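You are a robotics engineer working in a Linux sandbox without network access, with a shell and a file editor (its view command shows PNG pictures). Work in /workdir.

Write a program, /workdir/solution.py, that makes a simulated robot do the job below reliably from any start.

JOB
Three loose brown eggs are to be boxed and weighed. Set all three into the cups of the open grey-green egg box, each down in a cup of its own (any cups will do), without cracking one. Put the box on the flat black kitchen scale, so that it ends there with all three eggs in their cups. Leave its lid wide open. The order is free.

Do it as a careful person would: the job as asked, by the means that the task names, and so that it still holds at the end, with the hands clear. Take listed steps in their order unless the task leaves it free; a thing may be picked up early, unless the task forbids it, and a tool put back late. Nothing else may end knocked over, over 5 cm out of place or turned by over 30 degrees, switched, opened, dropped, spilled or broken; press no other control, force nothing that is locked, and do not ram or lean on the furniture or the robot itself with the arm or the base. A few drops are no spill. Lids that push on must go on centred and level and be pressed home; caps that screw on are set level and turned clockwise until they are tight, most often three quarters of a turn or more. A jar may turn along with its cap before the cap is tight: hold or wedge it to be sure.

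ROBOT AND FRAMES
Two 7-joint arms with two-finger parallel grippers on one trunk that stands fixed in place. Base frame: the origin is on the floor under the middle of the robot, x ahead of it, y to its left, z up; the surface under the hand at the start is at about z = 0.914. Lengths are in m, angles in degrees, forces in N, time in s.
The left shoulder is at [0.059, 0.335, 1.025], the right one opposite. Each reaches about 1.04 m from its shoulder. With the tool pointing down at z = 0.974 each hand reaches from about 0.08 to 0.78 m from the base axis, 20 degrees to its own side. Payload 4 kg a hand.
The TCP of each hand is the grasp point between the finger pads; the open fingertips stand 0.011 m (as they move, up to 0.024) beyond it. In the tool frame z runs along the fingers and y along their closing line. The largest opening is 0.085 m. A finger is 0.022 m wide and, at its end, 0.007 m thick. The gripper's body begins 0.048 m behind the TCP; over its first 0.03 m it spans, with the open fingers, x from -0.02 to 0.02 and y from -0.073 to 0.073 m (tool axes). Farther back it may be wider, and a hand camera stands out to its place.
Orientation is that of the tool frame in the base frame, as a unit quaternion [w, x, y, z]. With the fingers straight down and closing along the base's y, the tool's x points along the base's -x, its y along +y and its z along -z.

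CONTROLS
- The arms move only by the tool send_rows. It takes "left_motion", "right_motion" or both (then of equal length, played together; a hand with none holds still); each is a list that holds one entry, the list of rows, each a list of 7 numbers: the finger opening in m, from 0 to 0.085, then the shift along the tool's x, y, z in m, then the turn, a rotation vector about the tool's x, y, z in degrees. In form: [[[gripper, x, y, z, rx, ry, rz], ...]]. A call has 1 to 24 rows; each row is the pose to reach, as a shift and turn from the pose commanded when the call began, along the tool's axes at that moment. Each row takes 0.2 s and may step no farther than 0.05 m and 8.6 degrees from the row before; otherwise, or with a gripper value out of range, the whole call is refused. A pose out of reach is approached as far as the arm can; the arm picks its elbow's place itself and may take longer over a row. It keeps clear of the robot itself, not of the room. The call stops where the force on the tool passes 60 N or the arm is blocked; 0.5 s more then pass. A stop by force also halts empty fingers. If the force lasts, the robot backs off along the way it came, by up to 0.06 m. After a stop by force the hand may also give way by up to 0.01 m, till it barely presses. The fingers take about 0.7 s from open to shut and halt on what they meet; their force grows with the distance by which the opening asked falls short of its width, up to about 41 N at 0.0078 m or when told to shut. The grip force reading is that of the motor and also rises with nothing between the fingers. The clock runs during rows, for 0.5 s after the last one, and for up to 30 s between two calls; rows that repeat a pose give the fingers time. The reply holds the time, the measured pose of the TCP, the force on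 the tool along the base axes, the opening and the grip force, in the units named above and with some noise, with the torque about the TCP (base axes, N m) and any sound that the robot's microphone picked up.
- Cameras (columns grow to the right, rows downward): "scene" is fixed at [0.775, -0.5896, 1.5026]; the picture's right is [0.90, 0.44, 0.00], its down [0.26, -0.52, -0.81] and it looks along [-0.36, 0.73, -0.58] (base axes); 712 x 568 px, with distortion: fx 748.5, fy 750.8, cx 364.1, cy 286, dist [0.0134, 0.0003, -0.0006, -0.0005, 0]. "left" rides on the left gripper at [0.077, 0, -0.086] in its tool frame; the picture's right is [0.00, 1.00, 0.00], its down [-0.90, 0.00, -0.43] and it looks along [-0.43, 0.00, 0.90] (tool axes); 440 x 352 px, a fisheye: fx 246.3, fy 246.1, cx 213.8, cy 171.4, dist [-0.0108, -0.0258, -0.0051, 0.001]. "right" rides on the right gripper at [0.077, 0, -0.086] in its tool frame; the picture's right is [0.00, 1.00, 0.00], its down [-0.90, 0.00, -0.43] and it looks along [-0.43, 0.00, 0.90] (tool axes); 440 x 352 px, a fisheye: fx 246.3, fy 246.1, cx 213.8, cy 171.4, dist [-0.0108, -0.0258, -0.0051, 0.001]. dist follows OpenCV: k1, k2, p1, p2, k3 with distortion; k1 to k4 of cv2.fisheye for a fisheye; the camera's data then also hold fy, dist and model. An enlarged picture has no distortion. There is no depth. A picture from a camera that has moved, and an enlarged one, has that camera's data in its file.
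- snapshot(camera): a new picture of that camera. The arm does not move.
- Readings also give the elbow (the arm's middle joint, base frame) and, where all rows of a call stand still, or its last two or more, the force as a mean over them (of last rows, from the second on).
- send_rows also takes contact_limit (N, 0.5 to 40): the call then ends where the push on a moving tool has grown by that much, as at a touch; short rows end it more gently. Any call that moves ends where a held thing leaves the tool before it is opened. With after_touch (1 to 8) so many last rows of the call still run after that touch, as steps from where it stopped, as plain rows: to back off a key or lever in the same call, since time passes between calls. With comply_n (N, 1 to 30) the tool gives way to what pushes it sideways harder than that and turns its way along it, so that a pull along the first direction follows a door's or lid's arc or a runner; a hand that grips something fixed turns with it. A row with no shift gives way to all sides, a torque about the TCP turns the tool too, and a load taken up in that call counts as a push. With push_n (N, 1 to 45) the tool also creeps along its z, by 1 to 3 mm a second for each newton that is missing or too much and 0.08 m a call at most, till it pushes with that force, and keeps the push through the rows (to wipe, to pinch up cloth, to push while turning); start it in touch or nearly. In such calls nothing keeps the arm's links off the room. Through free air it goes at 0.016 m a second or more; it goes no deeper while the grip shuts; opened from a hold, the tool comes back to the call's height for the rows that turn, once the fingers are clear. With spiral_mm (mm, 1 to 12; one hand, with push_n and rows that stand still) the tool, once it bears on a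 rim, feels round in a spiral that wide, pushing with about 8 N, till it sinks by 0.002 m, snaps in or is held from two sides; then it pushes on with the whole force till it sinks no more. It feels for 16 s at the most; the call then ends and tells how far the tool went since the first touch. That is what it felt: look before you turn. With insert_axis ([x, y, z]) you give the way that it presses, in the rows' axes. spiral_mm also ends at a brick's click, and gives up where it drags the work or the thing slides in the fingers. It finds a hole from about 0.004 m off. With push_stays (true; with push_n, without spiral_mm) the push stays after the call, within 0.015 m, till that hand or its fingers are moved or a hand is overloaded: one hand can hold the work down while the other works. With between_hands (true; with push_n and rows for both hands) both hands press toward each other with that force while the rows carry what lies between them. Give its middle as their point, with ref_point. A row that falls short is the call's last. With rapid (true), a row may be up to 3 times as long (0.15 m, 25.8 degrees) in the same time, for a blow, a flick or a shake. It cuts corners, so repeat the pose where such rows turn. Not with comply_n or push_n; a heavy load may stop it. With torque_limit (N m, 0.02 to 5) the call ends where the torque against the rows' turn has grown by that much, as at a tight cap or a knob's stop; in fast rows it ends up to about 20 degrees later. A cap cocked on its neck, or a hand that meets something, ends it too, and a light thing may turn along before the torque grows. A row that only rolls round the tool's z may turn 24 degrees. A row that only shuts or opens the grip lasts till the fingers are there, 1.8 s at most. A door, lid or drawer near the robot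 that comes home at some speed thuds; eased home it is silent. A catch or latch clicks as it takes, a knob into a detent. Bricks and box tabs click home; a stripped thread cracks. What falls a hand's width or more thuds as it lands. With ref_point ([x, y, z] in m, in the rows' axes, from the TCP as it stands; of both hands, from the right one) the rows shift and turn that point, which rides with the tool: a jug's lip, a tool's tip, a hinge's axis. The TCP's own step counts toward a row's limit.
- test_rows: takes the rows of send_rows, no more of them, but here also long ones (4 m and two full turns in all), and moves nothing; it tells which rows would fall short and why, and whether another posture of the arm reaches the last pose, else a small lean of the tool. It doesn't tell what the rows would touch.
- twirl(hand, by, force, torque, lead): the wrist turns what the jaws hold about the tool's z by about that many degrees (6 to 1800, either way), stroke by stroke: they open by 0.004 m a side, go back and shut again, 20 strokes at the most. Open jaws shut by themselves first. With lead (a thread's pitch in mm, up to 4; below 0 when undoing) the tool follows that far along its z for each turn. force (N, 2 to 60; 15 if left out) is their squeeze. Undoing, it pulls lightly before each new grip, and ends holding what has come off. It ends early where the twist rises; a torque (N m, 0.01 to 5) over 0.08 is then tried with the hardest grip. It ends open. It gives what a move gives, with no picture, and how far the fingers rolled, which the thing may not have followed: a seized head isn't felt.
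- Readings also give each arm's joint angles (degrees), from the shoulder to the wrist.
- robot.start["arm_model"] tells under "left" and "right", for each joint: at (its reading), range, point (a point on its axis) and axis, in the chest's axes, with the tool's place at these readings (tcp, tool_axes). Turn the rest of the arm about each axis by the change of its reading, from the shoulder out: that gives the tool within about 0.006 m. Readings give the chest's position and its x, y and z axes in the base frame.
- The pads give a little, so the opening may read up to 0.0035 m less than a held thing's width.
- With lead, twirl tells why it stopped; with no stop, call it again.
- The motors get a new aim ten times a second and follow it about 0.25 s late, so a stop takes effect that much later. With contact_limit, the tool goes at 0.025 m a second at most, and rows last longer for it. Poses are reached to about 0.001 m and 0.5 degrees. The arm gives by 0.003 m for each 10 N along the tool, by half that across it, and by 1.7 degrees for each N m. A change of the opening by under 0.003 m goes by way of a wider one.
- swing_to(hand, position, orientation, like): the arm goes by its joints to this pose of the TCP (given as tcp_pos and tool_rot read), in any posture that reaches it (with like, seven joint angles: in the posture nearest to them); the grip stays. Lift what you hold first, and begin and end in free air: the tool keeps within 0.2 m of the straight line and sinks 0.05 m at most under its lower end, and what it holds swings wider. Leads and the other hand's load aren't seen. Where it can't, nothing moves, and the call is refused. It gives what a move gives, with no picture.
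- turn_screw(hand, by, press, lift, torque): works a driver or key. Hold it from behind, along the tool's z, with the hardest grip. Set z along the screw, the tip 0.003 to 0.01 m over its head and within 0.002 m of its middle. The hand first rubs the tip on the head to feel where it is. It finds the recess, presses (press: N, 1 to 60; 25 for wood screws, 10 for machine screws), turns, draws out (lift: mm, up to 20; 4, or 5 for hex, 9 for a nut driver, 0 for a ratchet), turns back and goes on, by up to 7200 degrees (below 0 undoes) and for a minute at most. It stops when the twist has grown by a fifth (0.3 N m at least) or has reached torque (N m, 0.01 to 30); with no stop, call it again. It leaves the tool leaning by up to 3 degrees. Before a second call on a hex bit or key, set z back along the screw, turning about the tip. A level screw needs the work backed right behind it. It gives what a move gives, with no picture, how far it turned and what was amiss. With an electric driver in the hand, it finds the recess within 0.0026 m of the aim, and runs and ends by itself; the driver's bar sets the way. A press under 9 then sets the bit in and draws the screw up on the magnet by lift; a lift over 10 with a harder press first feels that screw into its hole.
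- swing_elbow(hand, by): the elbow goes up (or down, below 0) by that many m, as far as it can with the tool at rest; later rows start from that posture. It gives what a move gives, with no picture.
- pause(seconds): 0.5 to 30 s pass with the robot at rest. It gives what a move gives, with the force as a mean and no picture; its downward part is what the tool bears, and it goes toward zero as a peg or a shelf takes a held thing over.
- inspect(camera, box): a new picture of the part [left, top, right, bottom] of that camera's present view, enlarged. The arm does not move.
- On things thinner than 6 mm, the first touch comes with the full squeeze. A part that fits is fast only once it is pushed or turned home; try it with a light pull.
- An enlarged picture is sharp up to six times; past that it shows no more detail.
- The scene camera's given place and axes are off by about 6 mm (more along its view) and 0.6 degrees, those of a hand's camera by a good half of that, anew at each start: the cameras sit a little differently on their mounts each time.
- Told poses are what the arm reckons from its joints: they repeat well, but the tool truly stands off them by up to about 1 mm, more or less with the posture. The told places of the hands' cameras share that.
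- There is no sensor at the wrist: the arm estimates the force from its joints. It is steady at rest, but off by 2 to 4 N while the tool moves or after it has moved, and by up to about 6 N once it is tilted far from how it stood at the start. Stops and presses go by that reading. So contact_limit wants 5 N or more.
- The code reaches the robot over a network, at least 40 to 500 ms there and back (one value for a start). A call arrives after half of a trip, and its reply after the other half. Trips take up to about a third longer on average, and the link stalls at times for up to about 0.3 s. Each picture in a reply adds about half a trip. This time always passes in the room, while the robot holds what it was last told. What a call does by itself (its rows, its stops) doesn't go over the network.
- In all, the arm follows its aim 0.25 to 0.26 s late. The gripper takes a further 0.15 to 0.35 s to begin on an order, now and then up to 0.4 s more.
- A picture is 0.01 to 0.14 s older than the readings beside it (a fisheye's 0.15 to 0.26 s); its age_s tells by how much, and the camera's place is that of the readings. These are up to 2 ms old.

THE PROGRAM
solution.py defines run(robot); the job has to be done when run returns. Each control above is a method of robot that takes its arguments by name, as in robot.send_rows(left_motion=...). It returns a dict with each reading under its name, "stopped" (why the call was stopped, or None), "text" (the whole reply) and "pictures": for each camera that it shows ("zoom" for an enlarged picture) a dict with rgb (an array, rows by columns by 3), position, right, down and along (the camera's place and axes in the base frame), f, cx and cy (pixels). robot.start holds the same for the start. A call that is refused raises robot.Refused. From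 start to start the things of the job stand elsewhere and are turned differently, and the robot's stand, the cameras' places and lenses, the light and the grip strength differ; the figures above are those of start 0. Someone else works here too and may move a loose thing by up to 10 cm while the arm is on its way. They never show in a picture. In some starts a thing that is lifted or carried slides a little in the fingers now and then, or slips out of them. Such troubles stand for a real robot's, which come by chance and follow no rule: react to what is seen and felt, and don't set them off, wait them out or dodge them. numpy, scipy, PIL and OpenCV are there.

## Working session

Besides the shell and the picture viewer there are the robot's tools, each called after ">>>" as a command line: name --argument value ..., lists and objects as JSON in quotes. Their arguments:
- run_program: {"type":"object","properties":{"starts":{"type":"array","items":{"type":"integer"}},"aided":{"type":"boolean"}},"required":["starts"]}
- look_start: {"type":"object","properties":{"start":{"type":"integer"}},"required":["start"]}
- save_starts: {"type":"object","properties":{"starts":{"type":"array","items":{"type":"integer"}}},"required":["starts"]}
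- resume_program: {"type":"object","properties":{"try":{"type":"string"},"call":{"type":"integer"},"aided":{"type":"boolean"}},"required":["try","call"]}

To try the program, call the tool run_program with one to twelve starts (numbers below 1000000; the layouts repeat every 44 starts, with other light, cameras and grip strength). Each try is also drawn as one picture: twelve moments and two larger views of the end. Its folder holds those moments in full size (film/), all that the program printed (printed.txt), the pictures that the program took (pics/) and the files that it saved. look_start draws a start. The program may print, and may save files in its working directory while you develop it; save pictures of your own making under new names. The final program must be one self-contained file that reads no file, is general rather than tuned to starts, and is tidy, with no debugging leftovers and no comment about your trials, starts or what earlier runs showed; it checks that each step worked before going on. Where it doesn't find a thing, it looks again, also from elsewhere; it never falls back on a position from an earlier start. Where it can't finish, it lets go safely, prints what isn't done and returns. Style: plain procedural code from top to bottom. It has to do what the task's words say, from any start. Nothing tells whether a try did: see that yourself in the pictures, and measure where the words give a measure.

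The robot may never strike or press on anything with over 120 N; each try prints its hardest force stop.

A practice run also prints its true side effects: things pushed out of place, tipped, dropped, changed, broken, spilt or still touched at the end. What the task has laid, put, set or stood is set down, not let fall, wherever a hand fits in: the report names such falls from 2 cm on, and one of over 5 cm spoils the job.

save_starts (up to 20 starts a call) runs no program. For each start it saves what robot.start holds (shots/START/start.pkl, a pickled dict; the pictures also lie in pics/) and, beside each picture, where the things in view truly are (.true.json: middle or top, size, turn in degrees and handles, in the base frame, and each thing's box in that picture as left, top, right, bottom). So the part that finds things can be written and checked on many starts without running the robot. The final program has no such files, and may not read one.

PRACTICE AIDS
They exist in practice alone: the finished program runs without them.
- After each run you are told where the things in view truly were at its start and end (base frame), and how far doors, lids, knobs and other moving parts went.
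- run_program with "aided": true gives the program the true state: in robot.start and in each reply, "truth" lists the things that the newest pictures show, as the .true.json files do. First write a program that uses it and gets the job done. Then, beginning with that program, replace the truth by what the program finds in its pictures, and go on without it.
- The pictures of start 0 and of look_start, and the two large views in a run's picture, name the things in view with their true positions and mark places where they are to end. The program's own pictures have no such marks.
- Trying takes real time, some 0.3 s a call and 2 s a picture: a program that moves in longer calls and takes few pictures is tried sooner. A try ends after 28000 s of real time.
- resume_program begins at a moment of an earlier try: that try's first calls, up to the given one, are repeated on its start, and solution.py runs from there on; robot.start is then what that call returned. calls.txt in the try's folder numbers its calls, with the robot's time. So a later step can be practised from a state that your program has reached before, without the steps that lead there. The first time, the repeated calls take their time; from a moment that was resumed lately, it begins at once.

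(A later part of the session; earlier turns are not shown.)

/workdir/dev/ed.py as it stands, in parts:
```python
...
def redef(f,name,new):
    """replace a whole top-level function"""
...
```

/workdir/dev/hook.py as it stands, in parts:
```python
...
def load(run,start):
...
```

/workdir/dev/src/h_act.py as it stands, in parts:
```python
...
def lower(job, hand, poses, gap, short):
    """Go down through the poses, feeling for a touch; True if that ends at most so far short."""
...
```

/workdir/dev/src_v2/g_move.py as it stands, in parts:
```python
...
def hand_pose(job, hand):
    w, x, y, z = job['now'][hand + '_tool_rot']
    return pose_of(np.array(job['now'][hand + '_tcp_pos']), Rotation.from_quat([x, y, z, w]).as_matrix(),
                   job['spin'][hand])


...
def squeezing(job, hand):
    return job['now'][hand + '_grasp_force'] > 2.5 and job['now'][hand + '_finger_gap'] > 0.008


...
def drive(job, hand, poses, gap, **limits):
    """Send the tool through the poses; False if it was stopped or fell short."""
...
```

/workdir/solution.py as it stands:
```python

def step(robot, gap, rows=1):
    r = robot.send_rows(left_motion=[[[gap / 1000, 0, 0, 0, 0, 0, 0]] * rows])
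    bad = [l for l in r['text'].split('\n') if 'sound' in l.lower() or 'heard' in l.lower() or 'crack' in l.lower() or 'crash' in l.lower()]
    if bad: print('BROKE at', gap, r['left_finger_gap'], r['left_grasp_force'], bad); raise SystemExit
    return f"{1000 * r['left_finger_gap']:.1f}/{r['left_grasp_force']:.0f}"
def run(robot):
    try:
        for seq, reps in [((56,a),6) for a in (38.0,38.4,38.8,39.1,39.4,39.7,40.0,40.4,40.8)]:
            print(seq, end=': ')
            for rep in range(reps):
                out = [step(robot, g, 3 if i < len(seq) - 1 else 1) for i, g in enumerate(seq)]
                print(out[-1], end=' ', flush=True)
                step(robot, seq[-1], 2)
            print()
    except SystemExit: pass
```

```bash
cd /workdir/dev; cat src/f_plan.py src/d_state.py; cat log.py hook.py build.py
```

```text
# ---------------------------------------------------------------- planning
# A set of options is a dict of arrays with one row to an option. Each has a pose, the pose
# above it from which it is approached, the opening of the fingers and a cost.

def subset(options, index):
    return {key: value[index] for key, value in options.items()}


def joined(sets):
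    return {key: np.concatenate([options[key] for options in sets]) for key in sets[0]}


def sorted_by_cost(options):
    order = np.argsort(options['cost'], kind='stable')
    return subset(options, order[np.isfinite(options['cost'][order])])


def within_reach(arm, options):
    stretch = np.maximum(stretch_cost(arm, options['pose']), stretch_cost(arm, options['above']))
    return sorted_by_cost(dict(options, cost=options['cost'] + stretch))


def unhindered(options, world):
    crowding = crowding_cost(options['pose'], options['above'], options['gap'], world)
    return sorted_by_cost(dict(options, cost=options['cost'] + crowding))


def routed(arm, options):
    """The options that the arm can get to from their start and joints, spinning either way round."""
    count = len(options['cost'])
    spin = (options['pose'][:, 5] - options['start'][:, 5]) % 360
    options = dict(joined([options, options]), spin=np.concatenate([spin, spin - 360]))
    options = subset(options, np.abs(options['spin']) < 300)
    if not count:
        return options
    for key in ('pose', 'above'):
        options[key][:, 5] = options['start'][:, 5] + options['spin']
    joints, slack = follow(arm, options['joints'], options['start'], options['above'])
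    slack = np.minimum(slack, follow(arm, joints, options['above'], options['pose'])[1])
    effort = np.abs(joints - options['joints']).sum(1) / 500 + (np.maximum(25 - slack, 0) / 15) ** 2
    return sorted_by_cost(dict(options, joints=joints, cost=np.where(slack > 7, options['cost'] + effort, np.inf)))


def best_options(arm, options, world, wanted):
    """The cheapest options that the arm can carry out; the dear checks are made batch by batch."""
    options = within_reach(arm, options)
    found = routed(arm, subset(options, slice(0)))
    for first in range(0, min(len(options['cost']), 3000), 300):
        if len(found['cost']) >= wanted and found['cost'][wanted - 1] < options['cost'][first] + 0.5:
            break
        batch = routed(arm, unhindered(subset(options, slice(first, first + 300)), world))
        found = sorted_by_cost(joined([found, batch]))
    return subset(found, slice(wanted))


def setting_out(options, start, joints, cost):
    count = len(options['cost'])
    return dict(options, start=np.tile(start, (count, 1)), joints=np.tile(joints, (count, 1)),
                cost=options['cost'] + cost)


def from_here(job, hand, options):
    """The options as the arm would set out now: it likes to stay where it is, and shuns a pose that has failed."""
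    pose = hand_pose(job, hand)
    cost = sum(3 * near(options['pose'], failed) for failed in job['failed']) - 1.2 * near(options['above'], pose)
    return setting_out(options, pose, hand_joints(job, hand), cost)


def egg_grips(egg, to_cup):
    """Ways to take an egg: best across its widest ring and, for a cup, leaning toward its point."""
    ways = np.vstack([(0, 0), grid((10, 20, 28, 36, 44), np.arange(0, 360, 15))])
    pointing = about(Z, heading(egg['axis']) + ways[:, 1]) @ about(Y, -ways[:, 0]) @ -Z
    closing = unit(np.cross(pointing, egg['axis']) + 1e-6 * np.cross(pointing, X))
    axes = np.stack([np.cross(closing, pointing), closing, pointing], -1)
    axes = (axes[:, None] @ about(Z, np.arange(0, 360, 15))).reshape(-1, 3, 3)
    axes = axes[np.abs(axes[:, 2, 1]) < 0.4]
    skew = 90 - angle_between(np.abs(axes[..., 1] @ egg['axis'])[:, None], 1.0)
    width = egg_extent(egg['axis'], axes[..., 1]) + egg_extent(egg['axis'], -axes[..., 1])
    middle = egg['at'] + (egg_skin(egg['axis'], axes[..., 1]) + egg_skin(egg['axis'], -axes[..., 1])) / 2
    cost = (np.minimum((skew / 12) ** 2, 4 + np.abs(skew - 90) / 20) + (axes[:, 2, 1] / 0.25) ** 2
            + (angle_between(axes[..., 2], -Z) / 55) ** 2)
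    if to_cup:
        off_point = angle_between(axes[..., 2], egg['axis'])
        off_end = np.minimum(off_point, 192 - off_point)
        cost += (np.maximum(off_end - 40, 0) / 25) ** 2
    middle += 0.006 * axes[:, 2:, 0] * axes[..., 0]  # a leaning pad touches nearer to its low edge
    sets = []
    for depth, play, extra in ((0.0095, 0.018, 0), (0.0095, 0.009, 1), (0.0065, 0.018, 0.4), (0.0065, 0.009, 1.4)):
        pose = pose_of(middle - (finger_tip(width) - depth)[:, None] * axes[..., 2], axes)
        sets.append(dict(pose=pose, above=shifted(pose, 0.06 * Z), gap=width + play, width=width, cost=cost + extra))
    return joined(sets)


def box_grips(box, taken):
    """Ways to take the box by the wall between two empty cups, near its centre of weight."""
    sets = []
    for a, b, extra in ((1, 4, 0.0), (3, 4, 0.4), (4, 5, 0.4), (0, 1, 3.0), (1, 2, 3.0)):
        if a in taken or b in taken:
            continue
        wall, closing = (CUPS[a] + CUPS[b]) / 2, unit(CUPS[b] - CUPS[a])
        lean, spin = grid(np.arange(-32, 33, 8), (0, 180)).T
        upright = np.column_stack([np.cross(Z, closing), closing, -Z])
        axes = box['axes'] @ about(closing, lean) @ upright @ about(Z, spin)
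        middle = placed(box, wall - 0.008 * Z)
        pose = pose_of(middle - (finger_tip(0.028) - 0.010) * axes[..., 2], axes)
        sets.append(dict(pose=pose, above=shifted(pose, -0.07 * axes[..., 2]), gap=np.full(len(pose), 0.028),
                         cost=extra + (lean / 24) ** 2))
    return joined(sets) if sets else None


def in_hand(thing, pose):
    """A thing's place in the tool's frame."""
    axes = tool_axes(pose)
    return {key: axes.T @ (thing[key] - pose[:3] if key == 'at' else thing[key])
            for key in ('at', 'axis', 'axes') if key in thing}


def out_of_hand(held, pose):
    axes = tool_axes(pose)
    return {key: axes @ held[key] + (pose[:3] if key == 'at' else 0) for key in ('at', 'axis', 'axes') if key in held}


def cup_places(held, box, cups):
    """Ways to lower a held egg into one of the cups of a level box until the fingers reach the rim."""
    sets = []
    for end, steepest in ((1, 36), (-1, 24)):
        low = end * held['axis']
        if low[2] < -0.1:
            continue
        tilt = np.degrees(np.arctan2(low[0], low[2]))
        askew, spin = grid(np.arange(-steepest, steepest + 1, 12), np.arange(0, 360, 15)).T
        usable = np.abs(tilt + askew) < 48
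        axes = (about(Z, heading(box['axes'][:, 0]) + spin) @ DOWN @ about(Y, -tilt - askew))[usable]
        askew = angle_between(axes @ low, -Z)
        drop = -(finger_points(2 * EGG_RADIUS) @ axes[:, 2].T).min(0)
        aim = axes @ (held['at'] + 0.008 * low)
        shift = np.column_stack([-aim[:, :2], drop + 0.0005])
        fall = RIM + shift[:, 2] + axes[:, 2] @ held['at'] - CUP_FLOOR - (EGG_POINTED if end > 0 else EGG_BLUNT)
        cost = ((askew / steepest * 1.5) ** 2 + np.interp(fall, (0.012, 0.018, 0.024, 0.04), (0, 1, 6, 20))
                - 0.4 * axes[:, 2, 0])
        for cup, extra in cups.items():
            pose = pose_of(placed(box, CUPS[cup]) + shift, axes)
            sets.append(dict(pose=pose, above=shifted(pose, 0.06 * Z), gap=np.full(len(pose), 2 * EGG_RADIUS + 0.008),
                             cup=np.full(len(pose), cup), cost=cost + extra))
    return joined(sets)


def cup_costs(taken):
    """The cups to choose from: a front one first, which levels the box; best the corners, which leave it a grip."""
    weight = 1.0 if len(taken) < EGG_COUNT - 1 else 0.4
    return {cup: weight * sum([CUPS[cup, 0] == 0] + [norm(CUPS[cup] - CUPS[other]) < 0.06 for other in taken])
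            for cup in range(len(CUPS)) if cup not in taken and min({cup} | taken) < 3}


def box_places(held, stances):
    """Ways to set a held box down in one of the stances (foot, yaw, cost), level or a little tipped."""
    sets = []
    for tip in (0, 10):
        boxes = standing_box(stances[:, :3], stances[:, 3], tip)
        axes = boxes['axes'] @ held['axes'].T
        pose = pose_of(boxes['at'] - axes @ held['at'], axes)
        sets.append(dict(pose=pose, above=shifted(pose, 0.04 * Z), gap=np.full(len(pose), 0.028),
                         cost=stances[:, 4] + (10 - tip) / 50))
    return joined(sets)


def box_stances(feet, costs, shoulder, world):
    """Where there is room for the box and its lid; best with the lid turned away from the arm."""
    index, yaw = grid(np.arange(len(feet)), np.arange(0, 360, 15)).T
    feet, costs = feet[index.astype(int)], costs[index.astype(int)]
    boxes = standing_box(feet, yaw, BOX_TIP)
    balls = box_balls(dict(at=0, axes=np.eye(3)))
    points = boxes['at'][:, None] + balls[:, :3] @ boxes['axes'].swapaxes(1, 2)
    on_scale = feet[:, 2] > COUNTER + SCALE[2]
    room = (from_things(points, dict(world, scale=None) if on_scale.all() else world) - balls[:, 3]).min(1)
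    clutter = (map_value(world['free'], points) - balls[:, 3]).min(1)
    away = wrapped(yaw + 90 - heading(feet - shoulder))
    costs = costs + (away / 80) ** 2 + 3 * np.maximum(1 - room / 0.04, 0) ** 2 + 0.7 * (clutter < 0.01)
    return np.column_stack([feet, yaw, costs])[(room > 0.008) & (on_scale | (clutter > 0.005))]


def spare_spots(shoulder, step):
    """Spots on the counter that both arms reach, with a cost that favours the arm at this shoulder."""
    spots = grid(np.arange(0.42, 0.67, step), np.arange(-0.2, 0.21, step) + shoulder[1] / 10, (COUNTER,))
    return spots, (np.maximum(norm((spots - shoulder)[:, :2]) - 0.55, 0) / 0.07) ** 2


def counter_places(egg, pose, gap, shoulder, world):
    """Ways to set a held egg down in the open, best with its point away from the given shoulder."""
    spots, costs = spare_spots(shoulder, 0.03)
    spots[:, 2] += egg_extent(egg['axis'], -Z)
    room = np.minimum(from_things(spots, world), map_value(world['free'], spots) + 0.01)
    costs = np.where(room > 0.045, costs + (np.maximum(0.11 - room, 0) / 0.035) ** 2, np.inf)
    index, spin = grid(np.argsort(costs)[:8], np.arange(0, 360, 20)).T
    spots, costs = spots[index.astype(int)], costs[index.astype(int)]
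    away = wrapped(heading(egg['axis']) + spin - heading(spots - shoulder)) * norm(egg['axis'][:2])
    places = pose_of(spots + about(Z, spin) @ (pose[:3] - egg['at']), about(Z, spin) @ tool_axes(pose))
    return dict(pose=places, above=shifted(places, 0.03 * Z), gap=np.full(len(places), gap),
                cost=costs + (away / 50) ** 2)


def level_box(box):
    foot, yaw, _ = box_stance(box)
    return dict(standing_box(foot, yaw, 0), sunk=0.004)


def egg_places(job, egg, grip, to_cup, world):
    if to_cup:
        return cup_places(in_hand(egg, grip['pose']), world['box'], cup_costs(taken_cups(world)))
    return counter_places(egg, grip['pose'], grip['width'] + 0.014, job['shoulder'], world)


def stances_for(job, to_scale, world):
    if to_scale:
        return box_stances(placed(world['scale'], PAN)[None], np.zeros(1), job['shoulder'], world)
    stances = box_stances(*spare_spots(job['shoulder'], 0.04), job['shoulder'], world)
    return stances[np.argsort(stances[:, 4])[:60]]


def best_move(job, hand, grips, grip_world, places_for, place_world):
    """The cheapest grip that leads on to a place, with that place and the cost of both; or None."""
    arm = job['arms'][hand]
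    grips = best_options(arm, from_here(job, hand, grips), grip_world, 24)
    places = []
    for index in range(len(grips['cost'])):
        grip = subset(grips, index)
        options = setting_out(places_for(grip), grip['above'], grip['joints'], grip['cost'])
        places.append(dict(options, grip=np.full(len(options['cost']), index)))
    best = best_options(arm, joined(places), place_world, 1) if places else None
    if not places or not len(best['cost']):
        return None
    return dict(hand=hand, grip=subset(grips, best['grip'][0]), place=subset(best, 0), cost=best['cost'][0])


def plan_egg(job, hand, egg, to_cup):
    world = dict(job['world'], eggs=[other for other in job['world']['eggs'] if other is not egg])
    there = dict(world, box=level_box(world['box'])) if to_cup else world
    plan = best_move(job, hand, egg_grips(egg, to_cup), world,
                     lambda grip: egg_places(job, egg, grip, to_cup, there), there)
    return plan and dict(plan, egg=egg, final=to_cup)


def plan_box(job, hand, to_scale):
    box, taken = job['world']['box'], taken_cups(job['world'])
    there = without_box(job['world'])
    grips, stances = box_grips(box, taken), stances_for(job, to_scale, there)
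    plan = grips and best_move(job, hand, grips, dict(job['world'], box=dict(box, sunk=0.034)),
                               lambda grip: box_places(in_hand(box, grip['pose']), stances), there)
    return plan and dict(plan, final=to_scale)


def cheapest(plans):
    """The cheapest of some plans; one that only brings its thing nearer counts as dearer."""
    return min(filter(None, plans), key=lambda plan: plan['cost'] + (0 if plan['final'] else 6), default=None)


def shut_in(job, egg, box):
    """Whether the box, once it stands there, would leave no good grip on this egg."""
    world = dict(job['world'], eggs=[], box=box)
    grips = subset(within_reach(job['arms'][job['server']], egg_grips(egg, False)), slice(600))
    with_box, without = (unhindered(grips, dict(world, box=it))['cost'].min(initial=20) for it in (box, None))
    return with_box > without + 1.5


def next_plan(job):
    """The next move toward the goal, or None if there is no way."""
    world, server = job['world'], job['server']
    job['shoulder'] = job['arms'][server]['point'][1]
    eggs = sorted(loose_eggs(world), key=lambda egg: norm(egg['at'] - job['shoulder']) + abs(egg['axis'][2]))
    if not on_pan(world):
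        plan = plan_box(job, server, True)
        if not plan or plan['cost'] > 7:
            plan = cheapest([plan] + [plan_box(job, hand, False) for hand in HANDS])
        if not plan:
            in_the_way = [egg for egg in eggs
                          if from_box(egg['at'], world['box']) < 0.08 or norm(egg['at'] - world['scale']['at']) < 0.18]
            return cheapest(plan_egg(job, hand, egg, False) for egg in in_the_way for hand in HANDS)
        if plan['final']:
            box = out_of_hand(in_hand(world['box'], plan['grip']['pose']), plan['place']['pose'])
            for egg in eggs:
                if from_box(egg['at'], box) < 0.09 and shut_in(job, egg, box):
                    return plan_egg(job, server, egg, False) or plan
        return plan
    plans = []
    for egg in eggs:
        plans.append(plan_egg(job, server, egg, True))
        if plans[-1] and plans[-1]['cost'] < 7.5:
            return plans[-1]
    return cheapest(plans + [plan_egg(job, hand, egg, False) for egg in eggs for hand in HANDS])


def cup_of(egg, box):
    """The cup in which an egg is seated, or None."""
    local = (egg['at'] + EGG_OFFSET * egg['axis'] - box['at']) @ box['axes']
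    cup = int(norm(CUPS - local).argmin())
    return cup if norm((CUPS[cup] - local)[:2]) < 0.01 and local[2] < 0.039 else None


def taken_cups(world):
    return {cup_of(egg, world['box']) for egg in world['eggs']} - {None}


def loose_eggs(world):
    return [egg for egg in world['eggs'] if cup_of(egg, world['box']) is None]


def without_box(world):
    """What stays behind when the box is carried."""
    return dict(world, box=None, eggs=loose_eggs(world))


def on_pan(world):
    """Whether the box stands on the middle of the scale."""
    offset = box_stance(world['box'])[0] - placed(world['scale'], PAN)
    return norm(offset[:2]) < 0.022 and abs(offset[2]) < 0.012


# ======== development logging
import pickle as _pickle, time as _time, traceback as _tb, functools as _ft
np.set_printoptions(suppress=True, linewidth=220, precision=3)
_S = dict(truth={}, clock=0, n=0, depth=0, last=[])


def _note_truth(r):
    if 'clock' in r: _S['clock'] = r['clock']
    T = r.get('truth')
    if T:
        _S['last'] = T
        for t in T:
            if t['name'] != 'egg': _S['truth'][t['name']] = t


class _Tap:
    def __init__(self, robot):
        self.robot, self.start, self.Refused = robot, robot.start, robot.Refused
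        self.file = open('log.pkl', 'wb') if type(robot).__name__ != 'Replay' else None
        if self.file: _S['out'] = open('log.txt', 'w')
        self.dump('start', {}, robot.start)

    def dump(self, name, kw, r):
        _note_truth(r)
        if self.file:
            r = dict(r, pictures={k: {a: b for a, b in v.items() if a != 'rgb'} for k, v in r.get('pictures', {}).items()})
            _pickle.dump((name, kw, r), self.file); self.file.flush()

    def __getattr__(self, name):
        def call(**kw):
            r = getattr(self.robot, name)(**kw)
            _S['n'] += 1
            self.dump(name, kw, r)
            if r.get('stopped'): _p('   STOP', str(r['stopped'])[:70])
            return r
        return call


def _p(*a):
    print(f"[{_S['n']} {_S['clock']:.0f}s]", *a, flush=True, file=_S.get('out'))


def _mm(v): return np.round(1000 * np.asarray(v), 1).tolist()


def _egg(e):
    if not e: return 'None'
    s = f"{e['at'].round(3).tolist()} ax{e['axis'].round(1).tolist()} m{e.get('match', 0):.2f}"
    T = [t for t in _S['last'] if t['name'] == 'egg']
    if T:
        t = min(T, key=lambda t: norm(t['centre'] - e['at']))
        a = about(Z, t['yaw']) @ about(X, t['tilt']) @ Z; a = min((a, a * (-1, -1, 1), -a, a * (1, 1, -1)), key=lambda a: angle_between(a, e['axis']))
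        s += f" err{np.round(1000 * (e['at'] + 0.0055 * e['axis'] - t['centre'])).astype(int).tolist()} {angle_between(a, e['axis']):.0f}d"
    return s


def _box(b):
    if not b: return 'None'
    foot, yaw, tip = box_stance(b)
    s = f"{foot.round(3).tolist()} y{yaw:.0f} t{tip:.0f} m{b.get('match', 0):.2f}"
    t = _S['truth'].get('egg box')
    if t and t in _S['last']:
        s += f" err{np.round(1000 * (placed(b, 0.017 * Z) - t['centre'])).astype(int).tolist()} y{wrapped(yaw - t['yaw']):.0f} t{tip - t['tilt']:.0f}"
    return s


def _scale(b):
    if not b: return 'None'
    s = f"{b['at'].round(3).tolist()} y{heading(b['axes'][:, 0]):.0f} m{b.get('match', 0):.2f}"
    t = _S['truth'].get('kitchen scale pan')
    if t: s += f" err{np.round(1000 * (placed(b, PAN) - t['top'])).astype(int).tolist()}"
    return s


def _plan(p):
    if not p: return 'None'
    return f"{'egg' if 'egg' in p else 'box'} {p['hand']} final={p['final']} cost {p['cost']:.1f} grip {p['grip']['pose'].round(2).tolist()} place {p['place']['pose'].round(2).tolist()} cup {p['place'].get('cup')}"


def _wrap(name, show):
    f = globals()[name]

    @_ft.wraps(f)
    def g(*a, **k):
        t = _time.process_time()
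        r = f(*a, **k)
        s = show(r, *a)
        if s is not None: _p(name, f'({_time.process_time() - t:.0f}s)', s)
        return r
    globals()[name] = g


def _hand(job, hand):
    n = job['now']
    return f"gap {1000 * n[hand + '_finger_gap']:.1f} F {n[hand + '_grasp_force']} w {n[hand + '_wrist_force']}"


def _world(job):
    w = job['world']
    return f"\n     scale {_scale(w['scale'])}\n     box {_box(w['box'])}" + ''.join(f"\n     egg {_egg(e)} cup {cup_of(e, w['box']) if w['box'] else None}" for e in w['eggs'])


_wrap('survey', lambda r, job: f"{r} {_world(job)}")
_wrap('next_plan', lambda r, job: _plan(r))
_wrap('look_at_egg', lambda r, job, hand, egg: _egg(r))
_wrap('look_at_held_egg', lambda r, job, hand, view: f"{r} {_egg(out_of_hand(job['holding'][hand], hand_pose(job, hand)))} in hand {_mm(job['holding'][hand]['at'])} {_hand(job, hand)}")
_wrap('look_at_box', lambda r, job, view: f"{r} m{refit_box(job['world']['box'], [view], (0.004, 0.004, 0, 0, 0, 2.5))['match']:.2f} s{box_score([view], dict(at=job['world']['box']['at'][None], axes=job['world']['box']['axes'][None]))[0]:.2f}")
_wrap('grip_egg', lambda r, job, hand, width: f"{r} {_hand(job, hand)}")
_wrap('lower', lambda r, job, hand, poses, gap, short: f"{r} off {_mm((hand_pose(job, hand) - poses[-1])[:3])} {_hand(job, hand)}")
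_wrap('take_box', lambda r, job, plan: f"{_plan(r)}\n     {_box(job['world']['box'])} {_hand(job, plan['hand'])}")
_wrap('take_egg', lambda r, job, plan: f"{_plan(r)}")
_wrap('carry_box', lambda r, job, hand, *a: f"{r and r['pose'].round(3).tolist()} {_box(out_of_hand(job['holding'][hand], hand_pose(job, hand)))}")
_wrap('carry_egg', lambda r, job, hand, *a: f"{r and (r['pose'].round(3).tolist(), r.get('cup'))} box {_box(job['world']['box'])}")
_wrap('set_box_down', lambda r, *a: f"{r}")
_wrap('set_egg_down', lambda r, *a: f"{r}")
_wrap('free_hand', lambda r, *a: '!!')
_wrap('drive', lambda r, job, hand, poses, *a: None if r else f"short {(hand_pose(job, hand) - poses[-1]).round(3).tolist()}")
_run = run


def run(robot):
    try:
        _run(_Tap(robot))
    except Exception:
        print(_tb.format_exc()[-900:])
"""helper: replay a try with hooks"""
import sys,glob,pickle,cv2,io,contextlib
from build import source
import replay
def load(run,start):
    d=glob.glob(f'/workdir/runs/{int(run):03d}_start{start}')[0]; f=open(glob.glob(d+'/**/log.pkl',recursive=True)[0],'rb'); L=[]
    while True:
        try: L.append(pickle.load(f))
        except EOFError: break
    files=sorted(glob.glob(d+'/pics/*.png'))
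    for name,kw,r in L:
        for k in sorted(r['pictures']):
            f=files.pop(0); assert f.endswith(k+'.png'),(f,k)
            r['pictures'][k]['file']=f
    return L
def rgb(p):
    if 'rgb' not in p: p['rgb']=cv2.imread(p['file'])[...,::-1].copy()
    return p
exec(source())
np.set_printoptions(suppress=True,precision=3,linewidth=200)
def hp(s,h):
    w,x,y,z=s[h+'_tool_rot']; return pose_of(np.array(s[h+'_tcp_pos']),Rotation.from_quat([x,y,z,w]).as_matrix())
def tworld(T):
    w=dict(eggs=[],box=None,scale=None)
    for t in T:
        if t['name']=='egg':
            a=about(Z,t['yaw'])@about(X,t['tilt'])@Z; w['eggs'].append(dict(at=np.array(t['centre'])-0.0055*a,axis=a,centre=np.array(t['centre'])))
        elif t['name']=='egg box':
            R=about(Z,t['yaw'])@about(X,-t['tilt']); w['box']=dict(at=np.array(t['centre'])-0.017*R[:,2],axes=R)
        elif t['name']=='kitchen scale pan': R=about(Z,t['yaw']+90); w['scale']=dict(at=np.array(t['top'])-R@PAN,axes=R)
    return w
def views_of(L,want=lambda i,name,hand,now:True):
    """yield (index, view with features, readings, truth world) for recorded pictures"""
    s=L[0][2]; mount={h:mount_error(rgb(s['pictures'][h]),hp(s,h)) for h in HANDS}; tint={}; now=s
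    for i,(name,kw,r) in enumerate(L):
        if 'left_tcp_pos' in r: now=r
        if name=='inspect' and kw['camera'] not in tint: tint[kw['camera']]=counter_tint(rgb(r['pictures']['zoom'])['rgb'])
    now=s
    for i,(name,kw,r) in enumerate(L):
        if 'left_tcp_pos' in r: now=r
        if name in('snapshot','inspect') and want(i,name,kw['camera'],now):
            h=kw['camera']; pose=hp(now,h); v=dict(corrected(rgb(r['pictures'][h if name=='snapshot' else 'zoom']),pose,mount[h]),hand=h)
            yield i,with_features(v,tint[h],blind_part(v,pose,now[h+'_finger_gap'])),now,tworld(r.get('truth',[]))
def featim(v):
    im=np.dstack([v['dark']*255+v['bare']*70,v['green']*255+v['bare']*70,v['egg']*255+v['bare']*70]); im[np.isnan(im)]=30
    return np.uint8(np.clip(im,0,255))
def draw(v,pts,col=(0,255,255),im=None):
    im=v['rgb'][...,::-1].copy() if im is None else im
    for p in project(v,pts):
        if np.isfinite(p).all() and abs(p).max()<5000: cv2.circle(im,tuple(np.int32(np.round(p))),1,col,-1)
    return im
from mont import mont
import glob,sys
def source(extra=()):
    return ''.join(open(f).read() for f in sorted(glob.glob('/workdir/dev/src/?_*.py'))+list(extra))
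if __name__=='__main__':
    open('/workdir/solution.py','w').write(source(['/workdir/dev/'+a for a in sys.argv[1:]]))
```

```bash
cd /workdir/dev; ls /workdir/runs | awk -F_ '{print $1}' | uniq -c | tail -40 | tr '\n' ' '; echo; ls /workdir/runs/043_start117; head -c 1500 /workdir/runs/043_start117/calls.txt; cat ed.py summ.py
```

```text
     12 015       1 016      12 017       8 018      12 019       1 020       1 021       1 022       1 023       1 024       1 025       1 026       1 027       1 028       1 029       1 030       1 031       1 032       1 033       1 034       1 035       1 036       1 037       1 038       1 039       1 040       1 041      12 042      12 043       1 044       1 045       1 046       1 047       1 048       1 049       1 050       1 051       1 052       1 053       1 054 
calls.txt
film
film.png
pics
printed.txt
solution.py
1 5.1 s send_rows
2 6.7 s send_rows
3 11.8 s send_rows
4 13.0 s send_rows
5 13.1 s snapshot
6 13.4 s inspect
7 13.6 s snapshot
8 13.8 s inspect
9 15.2 s inspect
10 15.4 s inspect
11 18.8 s inspect
12 19.0 s inspect
13 19.4 s inspect
14 19.6 s inspect
15 20.1 s inspect
16 20.3 s inspect
17 23.2 s send_rows
18 26.9 s send_rows
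19 27.0 s snapshot
20 29.4 s send_rows
21 30.7 s send_rows
22 33.1 s send_rows
23 34.3 s send_rows
24 35.8 s send_rows
25 39.6 s send_rows
26 39.7 s snapshot
27 41.3 s send_rows
28 42.3 s send_rows
29 44.1 s send_rows
30 45.4 s send_rows
31 47.2 s send_rows
32 52.1 s send_rows
33 54.6 s send_rows
34 54.7 s snapshot
35 54.9 s snapshot
36 55.5 s inspect
37 55.7 s inspect
38 61.7 s send_rows
39 66.3 s send_rows
40 66.5 s snapshot
41 69.0 s send_rows
42 70.3 s send_rows
43 72.7 s send_rows
44 74.4 s send_rows
45 75.9 s send_rows
46 76.7 s send_rows
47 78.2 s send_rows
48 79.1 s send_rows
49 80.3 s send_rows
50 81.1 s send_rows
51 82.7 s send_rows
52 88.2 s send_rows
53 90.6 s send_rows
54 90.8 s snapshot
55 91.0 s snapshot
56 91.7 s inspect
57 91.9 s inspect
58 95.8 s inspect
59 96.0 s inspect
60 96.4 s inspect
61 96.6 s inspect
62 97.1 s inspect
63 97.3 s inspect
64 97.7 s inspect
65 97.9 s inspect
66 98.4 s inspect
67 98.6 s inspect
68 99.0 s inspect
69 99.2 s inspect
70 99.6 s inspect
71 99.8 s inspect
72 100.2 s inspect
73 100.4 s inspect
74 103.0 s send_rows
75 105.2 s send_rows
76 105.3 s snapshot
77 105.6 s snapshot
78 106.8 s inspect
79 107.1 s inspecdef rep(f,*pairs):
    p='/workdir/dev/src/'+f if not f.startswith('/') else f; s=open(p).read()
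    for a,b in zip(pairs[::2],pairs[1::2]):
        assert s.count(a)==1,(f,s.count(a),a[:60])
        s=s.replace(a,b)
    open(p,'w').write(s)
def redef(f,name,new):
    """replace a whole top-level function"""
    import re
    p='/workdir/dev/src/'+f; s=open(p).read()
    m=re.search(r'^def '+name+r'\(.*?(?=^def |^# ------|\Z)',s,re.S|re.M); assert m,name
    tail=m.group(0)[len(m.group(0).rstrip('\n')):]
    s=s[:m.start()]+(new.strip('\n')+tail if new else '')+s[m.end():]
    open(p,'w').write(s)
import sys,glob,re
for d in sorted(glob.glob(f'/workdir/runs/{int(sys.argv[1]):03d}_*')):
    L=open(glob.glob(d+'/**/log.txt',recursive=True)[0]).read().split('\n'); out=[]; prev=0
    for i,l in enumerate(L):
        m=re.match(r'\[(\d+) (\d+)s\] +(\w+) ?(?:\((\d+)s\))? ?(.*)',l)
        if not m: continue
        n,t,f,c,r=m.groups(); n=int(n)
        if f=='next_plan':
            w=r.split(); out.append(f"|{n}:{w[0][0].upper()}{w[1][0]}{'' if 'True' in w[2] else '~'}{w[4]}" if len(w)>2 else 'NOPLAN')
        elif f=='survey' and n-prev>(19 if prev==0 else 8): out.append(f'survey{n-prev}')
        elif f=='STOP': out.append('stop' if 'changed by' in l else f'STOP[{l[-60:]}]')
        elif f=='drive' and 'STOP' not in L[i-1]: out.append(f'SHORT@{n}')
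        elif f=='free_hand': out.append('FREE')
        elif f in('take_box','take_egg','carry_egg','carry_box','look_at_egg') and r.startswith('None'): out.append(f+'-None')
        elif f in('lower','grip_egg','set_egg_down','set_box_down','look_at_held_egg','look_at_box') and r.startswith('False'): out.append(f+'-False')
        elif f=='look_at_held_egg':
            z=float(re.search(r'in hand \[.*?, .*?, (.*?)\]',r).group(1))
            if z>18.5: out.append(f'slid{z:.0f}')
        if f not in('drive','STOP','survey'): prev=n
    print(d.split('start')[1],' '.join(out))
```

```bash
cd /workdir/dev; cat > gripstat.py <<'E'
import sys,glob,pickle,numpy as np
rows=[]
for d in sorted(sum([glob.glob(f'/workdir/runs/{int(a):03d}_*') for a in sys.argv[1:]],[])):
    fs=glob.glob(d+'/**/log.pkl',recursive=True)
    if not fs: continue
    f=open(fs[0],'rb'); L=[]
    while True:
        try: L.append(pickle.load(f))
        except EOFError: break
    seq=[]; out=[]
    for name,kw,r in L:
        if name not in('send_rows','pause'): continue
        if name=='pause':
            if seq: seq.append(('p',1000*r[h+'_finger_gap'],r[h+'_grasp_force']))
            continue
        h='left' if 'left_motion' in kw else 'right'; R=np.array(kw[h+'_motion'][0])
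        still=np.abs(R[:,1:4]).max()<1e-4
        if still and 0.03<R[0,0]<0.07 and (seq or prev>R[0,0]+1e-4 or prevF<1): seq.append((round(1000*R[0,0],1),1000*r[h+'_finger_gap'],r[h+'_grasp_force']))
        elif seq:
            if seq[-1][2]>3: out.append(' '.join(f'{a}>{b:.1f}/{c:.0f}' for a,b,c in seq[-2:])+f' then {1000*r[h+"_finger_gap"]:.1f}/{r[h+"_grasp_force"]:.0f}')
            seq=[]
        prev=R[0,0]; prevF=r[h+'_grasp_force']
    print(d.split('/')[-1],' | '.join(out))
E
python gripstat.py 42 17 18 15
```

```text
015_start56 40.5>40.9/2 37.4>40.9/18 then 40.9/17 | 40.4>40.9/0 37.3>40.9/17 then 40.9/17 | 40.4>40.9/2 37.3>40.9/17 then 40.9/18 | 40.4>40.3/0 37.3>40.3/12 then 40.3/12 | 40.4>40.3/1 37.3>40.3/12 then 40.3/12
015_start57 40.4>40.8/0 37.3>40.8/9 then 40.8/10 | 41.1>41.6/0 38.0>41.6/11 then 41.6/10 | 40.4>40.8/1 37.3>40.8/12 then 40.8/12
015_start58 40.4>40.3/0 37.3>40.3/13 then 40.3/13 | 40.5>41.4/4 37.4>41.4/19 then 41.4/19 | 40.4>40.7/1 37.3>40.7/13 then 40.7/14 | 40.4>41.0/2 37.3>41.0/19 then 41.0/18
015_start59 40.4>40.3/0 37.3>40.3/5 then 40.3/5 | 40.4>41.3/2 37.3>41.3/8 then 41.3/7 | 40.4>40.8/1 37.3>40.8/7 then 40.8/7 | 40.4>40.8/1 37.3>40.8/8 then 40.8/7
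015_start60 40.4>40.3/1 37.3>40.3/9 then 40.3/8 | 40.4>40.8/0 37.3>40.8/9 then 40.8/9 | 40.5>40.3/0 37.4>40.0/6 then 40.0/6
015_start61 40.4>41.3/1 37.3>41.3/18 then 41.3/18 | 40.4>40.8/2 37.3>40.8/15 then 40.8/16 | 40.4>40.8/0 37.3>40.8/14 then 40.8/14 | 40.4>40.8/2 37.3>41.3/16 then 41.3/15
015_start62 40.4>41.0/2 37.3>41.0/12 then 41.0/11 | 40.4>40.7/2 37.3>40.7/8 then 40.7/8 | 40.4>40.3/0 37.3>40.3/8 then 40.3/8 | 40.4>40.3/0 37.3>40.3/7 then 40.3/7
015_start63 40.4>40.8/1 37.3>40.8/9 then 40.8/10 | 40.4>40.8/0 37.3>40.3/8 then 40.3/8 | 40.5>42.1/2 37.4>42.1/12 then 42.1/12
015_start64 40.4>40.5/0 37.3>40.5/8 then 40.5/8 | 40.4>40.5/0 37.3>40.5/12 then 40.5/12 | 40.5>41.6/3 37.4>41.6/13 then 41.6/12
015_start65 40.4>40.5/0 37.3>40.1/5 then 40.1/4 | 40.8>41.1/0 37.7>40.5/6 then 40.5/7 | 40.4>41.1/2 37.3>41.1/8 then 41.1/8
015_start66 40.4>41.3/1 37.3>41.3/10 then 41.3/10 | 40.4>39.9/0 37.3>39.5/8 then 39.5/8 | 40.4>40.9/1 37.3>40.9/9 then 40.9/9
015_start67 40.4>40.8/1 37.3>40.8/8 then 40.8/8 | 40.5>41.6/1 37.4>41.6/10 then 41.6/10 | 37.3>39.6/4 34.2>39.6/14 then 39.6/14 | 40.4>40.4/0 37.3>40.4/7 then 40.4/7
017_start68 40.4>41.8/0 37.3>41.8/9 then 41.8/8 | 40.5>41.0/2 37.4>41.0/8 then 41.0/8 | 37.3>40.0/4 34.2>40.0/11 then 40.0/12 | 37.3>40.0/4 34.2>40.0/12 then 40.0/11
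017_start69 41.0>41.5/2 37.9>41.5/11 then 41.5/11 | 40.4>40.3/0 37.3>40.3/7 then 40.3/6 | 40.4>40.3/0 37.3>40.3/8 then 40.3/7 | 40.4>40.3/0 37.3>40.3/8 then 40.3/7
017_start70 40.4>40.8/1 37.3>40.8/13 then 40.8/12 | 40.4>41.6/3 37.3>41.2/15 then 41.2/15 | 40.4>40.4/0 37.3>40.4/9 then 40.4/9 | 40.4>40.8/1 37.3>40.8/12 then 40.8/12
017_start71 40.4>40.7/1 37.3>40.7/12 then 40.7/12 | 40.4>40.5/0 37.3>40.5/10 then 40.5/10 | 40.5>41.1/2 37.4>41.1/12 then 41.1/12
017_start72 40.4>41.3/1 37.3>40.8/17 then 40.8/17 | 40.4>40.5/0 37.3>40.5/14 then 40.5/14 | 40.4>40.5/1 37.3>40.5/14 then 40.5/14 | 40.4>40.8/0 37.3>40.8/17 then 40.8/17 | 40.4>40.8/1 37.3>40.8/15 then 40.8/14
017_start73 40.4>40.8/2 37.3>40.8/12 then 40.8/12 | 40.4>42.0/4 37.3>41.5/16 then 41.5/17 | 40.4>40.4/0 37.3>40.4/9 then 40.4/10
017_start74 40.4>40.9/1 37.3>40.9/11 then 40.9/11 | 40.4>40.3/0 37.3>40.3/11 then 40.3/12 | 40.4>40.3/1 37.3>40.3/10 then 40.3/10 | 40.4>40.3/0 37.3>39.9/6 then 39.9/7
017_start75 40.4>40.8/1 37.3>40.8/17 then 40.8/16 | 40.4>40.5/1 37.3>40.5/12 then 40.5/12 | 40.4>41.5/4 37.3>41.5/21 then 41.5/21
017_start76 40.4>41.2/2 37.3>41.2/18 then 41.2/17 | 40.4>40.8/0 37.3>40.4/15 then 40.4/14 | 40.4>40.0/0 37.3>40.0/15 then 40.0/13 | 40.4>40.4/0 37.3>40.4/12 then 40.4/12
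017_start77 40.4>40.8/1 37.3>40.8/6 then 40.8/6 | 40.4>40.8/0 37.3>40.8/6 then 40.8/6 | 40.5>41.5/2 37.4>41.5/9 then 41.5/8
017_start78 40.4>41.1/2 37.3>41.1/11 then 41.1/11 | 40.4>40.7/0 37.3>40.7/10 then 40.7/10 | 40.4>40.5/0 37.3>39.6/5 then 39.6/4 | 40.4>40.5/0 37.3>40.5/9 then 40.5/9
017_start79 40.4>41.1/2 37.3>41.1/12 then 41.1/12 | 40.4>41.1/1 37.3>41.1/14 then 41.1/14 | 40.4>40.5/0 37.3>40.5/12 then 40.5/12 | 40.4>40.7/0 37.3>40.5/9 then 40.5/10
018_start80 40.4>40.8/2 37.3>40.8/18 then 40.5/17 | 40.4>41.1/3 37.3>41.1/19 then 41.1/19 | 40.4>41.5/4 37.3>41.5/24 then 41.5/24 | 40.4>41.1/2 37.3>41.1/18 then 41.1/18
018_start81 40.4>40.9/1 37.3>40.9/17 then 40.9/17 | 40.4>41.2/2 37.3>40.9/16 then 40.9/16 | 40.4>40.3/0 37.3>40.3/12 then 40.3/12 | 40.5>41.2/0 37.4>40.9/17 then 40.9/16
018_start82 
018_start83 40.4>40.9/0 37.3>40.0/8 then 40.0/9 | 41.1>41.6/1 38.0>41.6/13 then 41.6/13 | 40.4>40.9/1 37.3>40.9/13 then 40.9/13
018_start84 40.4>41.7/2 37.3>41.7/9 then 41.7/9 | 40.4>41.1/1 37.3>41.1/9 then 41.1/9 | 40.4>39.9/0 37.3>39.9/5 then 39.9/5 | 40.4>40.5/0 37.3>39.9/5 then 39.9/5
018_start85 40.4>40.8/0 37.3>40.3/8 then 40.3/9 | 40.4>40.3/0 37.3>40.1/5 then 40.1/5 | 40.4>40.8/1 37.3>40.8/7 then 40.8/6
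018_start86 40.4>41.3/2 37.3>41.3/11 then 41.3/12 | 40.4>40.8/2 37.3>40.8/11 then 40.8/11 | 40.4>40.4/1 37.3>40.4/10 then 40.4/9 | 40.4>40.4/0 37.3>40.4/11 then 40.4/10 | 40.4>40.4/0 37.3>40.4/11 then 40.4/10
018_start87 40.4>41.2/1 37.3>41.2/12 then 41.2/11 | 40.6>41.6/3 37.5>41.2/15 then 41.2/15 | 40.4>40.5/0 37.3>39.6/6 then 39.6/7 | 40.4>40.5/1 37.3>40.5/11 then 40.5/11
042_start88 42.4>42.4/0 37.2>40.0/12 then 40.0/12 | 42.4>43.2/0 37.2>41.1/15 then 41.1/14 | 42.4>42.4/0 37.2>40.8/16 then 40.8/16
042_start89 42.4>42.2/0 37.2>40.7/11 then 40.7/11 | 42.4>42.6/0 37.2>40.3/10 then 40.3/10 | 42.4>42.6/0 37.2>41.4/18 then 41.4/18
042_start90 42.4>42.4/0 37.2>40.8/18 then 40.8/18 | 42.4>42.4/0 37.2>40.8/18 then 40.8/18 | 42.4>42.9/0 37.2>40.8/14 then 40.8/14 | 42.4>42.4/0 37.2>40.3/15 then 40.3/15
042_start91 49.9>50.0/0 44.7>48.2/8 then 48.2/7 | 42.4>42.5/0 37.2>41.0/9 then 41.0/10 | 39.3>40.3/3 36.2>40.3/11 then 40.3/11 | 42.4>42.8/0 37.2>39.6/6 then 39.6/7 | 42.4>42.5/0 37.2>40.0/6 then 40.0/6
042_start92 42.4>42.8/0 37.2>40.8/13 then 40.8/13 | 42.4>42.5/0 37.2>41.5/16 then 41.5/16 | 42.4>42.5/0 37.2>40.8/11 then 40.8/11
042_start93 42.4>42.8/0 37.2>40.4/6 then 40.4/6 | 42.4>42.0/0 37.2>40.8/7 then 40.8/7 | 42.4>42.8/0 37.2>41.3/7 then 41.3/7
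042_start94 42.4>42.4/0 37.2>40.4/11 then 40.4/11 | 42.4>42.4/0 37.2>41.6/18 then 41.6/18 | 42.4>42.4/0 37.2>41.6/17 then 41.6/17 | 42.4>42.8/0 37.2>40.0/10 then 40.0/11
042_start95 42.9>43.6/0 37.7>40.4/8 then 40.4/7 | 39.3>40.8/2 36.2>40.8/11 then 40.8/10 | 42.4>42.8/0 37.2>41.3/9 then 40.8/8
042_start96 42.4>42.5/0 37.2>40.7/15 then 40.7/15 | 42.5>42.5/0 37.3>41.0/18 then 41.0/18 | 42.4>42.5/0 37.2>40.3/11 then 40.3/11 | 42.4>42.5/0 37.2>40.3/14 then 40.3/14
042_start97 42.4>41.8/0 37.2>40.9/11 then 40.9/11 | 42.4>42.8/0 37.2>40.3/9 then 40.3/9 | 42.6>42.8/0 37.4>40.9/13 then 40.9/13
042_start98 42.4>42.6/0 37.2>39.5/6 then 39.5/6 | 42.4>42.9/0 37.2>39.9/9 then 39.9/8 | 42.4>43.3/0 37.2>40.3/9 then 40.3/9 | 42.4>42.9/0 37.2>40.3/9 then 40.3/8
042_start99 42.4>42.5/0 37.2>40.7/16 then 40.7/15 | 43.5>44.0/0 37.2>40.7/16 then 40.7/16 | 42.4>42.9/0 37.2>41.1/17 then 41.1/17
```

```bash
cd /workdir/dev; python - <<'E'
from ed import *
redef('g_move.py','set_fingers','''
def set_fingers(job, hand, gap):
    """Move only the fingers and wait until they are at rest: they may start late, or go by way of a wider opening."""
    moved = drive(job, hand, [hand_pose(job, hand)] * 3, gap)
    for _ in range(4):
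        before = job['now'][hand + '_finger_gap']
        job['now'] = job['robot'].pause(seconds=0.5)
        if abs(job['now'][hand + '_finger_gap'] - before) < 0.0006:
            break
    return moved
''')
redef('h_act.py','grip_egg','''
def grip_egg(job, hand, width):
    """Close in on the egg until the pads press lightly, far short of what cracks a shell.

    The fingers stop short of the shell, then meet it in one step: to end only just on it can make the drive kick.
    """
    start, shy = job['gap'][hand], width + 0.001
    for gap in [*np.linspace(start, shy, int((start - shy) / 0.0052) + 1)[1:], width - 0.0043, width - 0.0074]:
        set_fingers(job, hand, gap)
        if 1.2 < job['now'][hand + '_grasp_force'] <= 4.5:
            set_fingers(job, hand, gap - 0.0031)
        if job['now'][hand + '_grasp_force'] > 1.2:
            return squeezing(job, hand)
    return False
''')
E
cat > gripbulk.py <<'E'
# overlay: repeat the real grip on the egg that lies between the fingers
def run(robot):
    hand = HAND
    job = dict(robot=robot, now=robot.start, spin=dict.fromkeys(HANDS, 0.0), gap=dict.fromkeys(HANDS, WIDE))
    calls = []
    class R:
        def __getattr__(s, n):
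            def f(**k):
                r = getattr(robot, n)(**k); calls.append((n, r[hand + '_finger_gap'], r[hand + '_grasp_force']))
                bad = [l for l in r['text'].split('\n') if any(w in l.lower() for w in ('sound', 'heard', 'crack', 'crash'))]
                if bad: print('BROKE', calls[-6:], bad); raise SystemExit
                return r
            return f
    job['robot'] = R()
    try:
        for i in range(REPS):
            set_fingers(job, hand, 0.0414 + PLAYS[i % len(PLAYS)]); n = len(calls)
            ok = grip_egg(job, hand, 0.0414)
            print(f"{'' if ok else 'FAIL'}{1000 * job['now'][hand + '_finger_gap']:.1f}/{job['now'][hand + '_grasp_force']:.0f}({len(calls) - n})", end=' ', flush=True)
    except SystemExit: pass
E
python build.py gripbulk.py; echo "HAND, REPS, PLAYS = 'left', 80, (0.009, 0.0135)" >> ../solution.py
```

```text
(no output)
```

>>> resume_program --try "043_start117" --call 44

```text
start 117: the program ran to its end; ended at 861 s after 560 calls; force stops 0; side effects: eggs egg4 is still touched; eggs doesn't lie flat; picture: runs/055_start117/film.png
truly, at the start (base frame, m): egg middle [0.701, 0.121, 0.934], turned 143.0 degrees; egg box middle [0.675, -0.119, 0.943], turned -54.0 degrees; egg middle [0.439, -0.097, 0.941], turned 24.0 degrees; egg middle [0.447, -0.147, 0.933], turned -51.0 degrees; kitchen scale pan top [0.773, 0.23, 0.932], turned -90.0 degrees; tea towel middle [0.499, 0.31, 0.917], its own corners [[0.404, 0.172, 0.915], [0.41, 0.171, 0.917], [0.41, 0.181, 0.918], [0.407, 0.182, 0.919]], 26% lying open; egg box lid middle [0.767, -0.053, 0.935], turned to 150.0 degrees (shut 0.0, open 150.0); kitchen scale tare button middle [0.669, 0.175, 0.933], slid to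 -0.0 (shut 0.0, open 0.002)
truly, at the end (base frame, m): egg middle [0.705, 0.124, 0.933], turned 132.0 degrees; egg box middle [0.777, 0.235, 0.961], turned -61.0 degrees; egg middle [0.439, -0.097, 0.941], turned 24.0 degrees; egg middle [0.447, -0.147, 0.933], turned -51.0 degrees; kitchen scale pan top [0.773, 0.23, 0.932], turned -90.0 degrees; kitchen scale tare button middle [0.669, 0.176, 0.933], slid to -0.0 (shut 0.0, open 0.002); kitchen scale middle [0.755, 0.231, 0.923], turned -90.0 degrees; egg box lid middle [0.876, 0.29, 0.953], turned to 150.0 degrees (shut 0.0, open 150.0); tea towel middle [0.499, 0.31, 0.917], its own corners [[0.404, 0.172, 0.915], [0.41, 0.171, 0.917], [0.41, 0.181, 0.918], [0.407, 0.182, 0.919]], 26% lying open; oven glove middle [0.799, 0.471, 0.928], turned 5.0 degrees; dip dish middle [1.03, -0.05, 0.929], turned -90.0 degrees; glass storage jar middle [1.09, 0.11, 0.996], turned -90.0 degrees; lid middle [1.09, 0.11, 1.081], turned -90.0 degrees; funnel middle [1.08, 0.27, 0.976], turned -90.0 degrees
truly, parts that move: egg box lid turns from 0 (shut) to 150 (open) degrees: 150 at the start, 150 to 150 on the way, 150 at the end; kitchen scale tare button slides from 0 (shut) to 2 (open) mm: -0 at the start, -0 to -0 on the way, -0 at the end
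40.8/16(4) 40.8/16(6) 40.8/17(4) 40.8/17(6) 40.8/18(4) 40.8/16(6) 40.8/17(4) 40.8/19(6) 40.8/16(4) 40.8/19(6) 41.3/17(4) 40.8/17(6) 40.8/19(4) 40.8/18(6) 41.3/20(4) 41.3/19(6) 41.3/20(4) 41.6/22(6) 41.6/19(4) 41.6/19(6) 41.6/19(4) 41.6/18(6) 41.6/20(4) 41.6/20(6) 41.6/20(4) 41.6/21(6) 41.6/20(4) 41.6/20(6) 41.6/20(4) 41.6/20(6) 41.6/20(4) 41.6/20(6) 41.6/20(4) 41.6/20(6) 41.6/20(4) 41.6/20(6) 41.6/20(4) 41.6/18(6) 41.6/21(4) 41.6/20(6) 41.6/21(4) 41.6/19(6) 41.6/21(4) 41.6/21(6) 41.6/19(4) 41.6/19(6) 41.6/21(4) 41.6/20(6) 41.6/18(4) 41.6/20(6) 41.6/20(4) 41.6/20(6) 41.6/20(4) 41.6/20(6) 41.6/19(4) 41.6/18(6) 41.6/19(4) 41.6/19(6) 41.6/18(4) 41.6/20(6) 41.6/20(4) 41.6/20(6) 41.6/19(4) 41.6/20(6) 41.6/20(4) 41.6/20(6) 41.6/20(4) 41.6/19(6) 41.6/19(4) 41.6/20(6) 41.6/19(4) 41.6/21(6) 41.6/19(4) 41.6/20(6) 41.3/20(4) 41.3/19(6) 41.3/20(4) 41.3/19(6) 41.3/19(4) 41.3/19(6)
```

```bash
cd /workdir/runs; ls -d 020* 021* 022*; head -c 600 020*/printed.txt; echo; head -3 020*/calls.txt; grep -n "motion" 020*/solution.py | head -3; head -c 300 021*/printed.txt; sed -n 38,56p 019_start101/calls.txt | tr '\n' ';'
```

```text
020_start101
021_start101
022_start101
The box is on the scale with all three eggs in their cups.

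1 5.1 s send_rows
2 6.9 s send_rows
3 12.2 s send_rows
1114:        job['now'] = job['robot'].send_rows(**{hand + '_motion': [rows.tolist()]}, **limits)
clock: 151.7
left_tcp_pos: [0.374, -0.3162, 0.9496]
left_tool_rot: [0.172, 0.959, 0.151, -0.17]
left_wrist_force: [0.2, 1.3, -0.4]
left_ft_torque: [-0.27, -0.03, 0.17]
left_finger_gap: 0.0601
left_grasp_force: 0.1
left_joint angles: [-114.4, -62.6, -124.1, 39.2, -75.4, 93.0, -53.3]
left_elbow: [0.2038 66.6 s send_rows;39 69.1 s send_rows;40 70.7 s send_rows;41 72.3 s send_rows;42 75.7 s send_rows;43 75.9 s snapshot;44 77.7 s send_rows;45 78.9 s send_rows;46 81.1 s send_rows;47 82.9 s send_rows;48 85.0 s send_rows;49 89.4 s send_rows;50 92.0 s send_rows;51 92.3 s snapshot;52 92.7 s snapshot;53 93.6 s inspect;54 94.1 s inspect;55 97.4 s send_rows;56 102.4 s send_rows;
```

```bash
cd /workdir/runs; grep -n " 151.7 s" -B2 -A6 019_start101/calls.txt | tr '\n' ';'; echo; cat 021*/solution.py | head -20; cat 022*/solution.py | head -20; grep -i -E "gap|force|sound|crack" 022*/printed.txt | head -20
```

```text
80-80 147.5 s send_rows;81-81 149.1 s send_rows;82:82 151.7 s send_rows;83-83 153.0 s send_rows;84-84 154.0 s send_rows;85-85 155.3 s send_rows;86-86 157.3 s send_rows;87-87 162.2 s send_rows;88-88 164.8 s send_rows;
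def run(robot):
    s=robot.start
    print(s['text'][:1500])
    r=robot.snapshot(camera='left')
    print([ (t['name'],t['centre'],t.get('tilt'),t.get('yaw')) for t in r['truth'] if t['name']=='egg'])
    robot.inspect(camera='scene',box=[60,400,360,568])
def run(robot):
    s=robot.start
    print(s['text'][:1500])
    r=robot.snapshot(camera='left')
    print([ (t['name'],t['centre'],t.get('tilt'),t.get('yaw')) for t in r['truth'] if t['name']=='egg'])
    robot.inspect(camera='scene',box=[60,400,360,568])
left_wrist_force: [0.5, 1.4, -0.7]
left_mean force: [0.4, 1.33, -0.63]
left_finger_gap: 0.0417
left_grasp_force: 15.0
right_wrist_force: [-1.7, 0.7, 1.4]
right_mean force: [-1.45, 0.6, 1.25]
right_finger_gap: 0.085
right_grasp_force: 0.0
```

```bash
cd /workdir/dev; python build.py gripbulk.py; echo "HAND, REPS, PLAYS = 'left', 80, (0.009, 0.018)" >> ../solution.py
```

```text
(no output)
```

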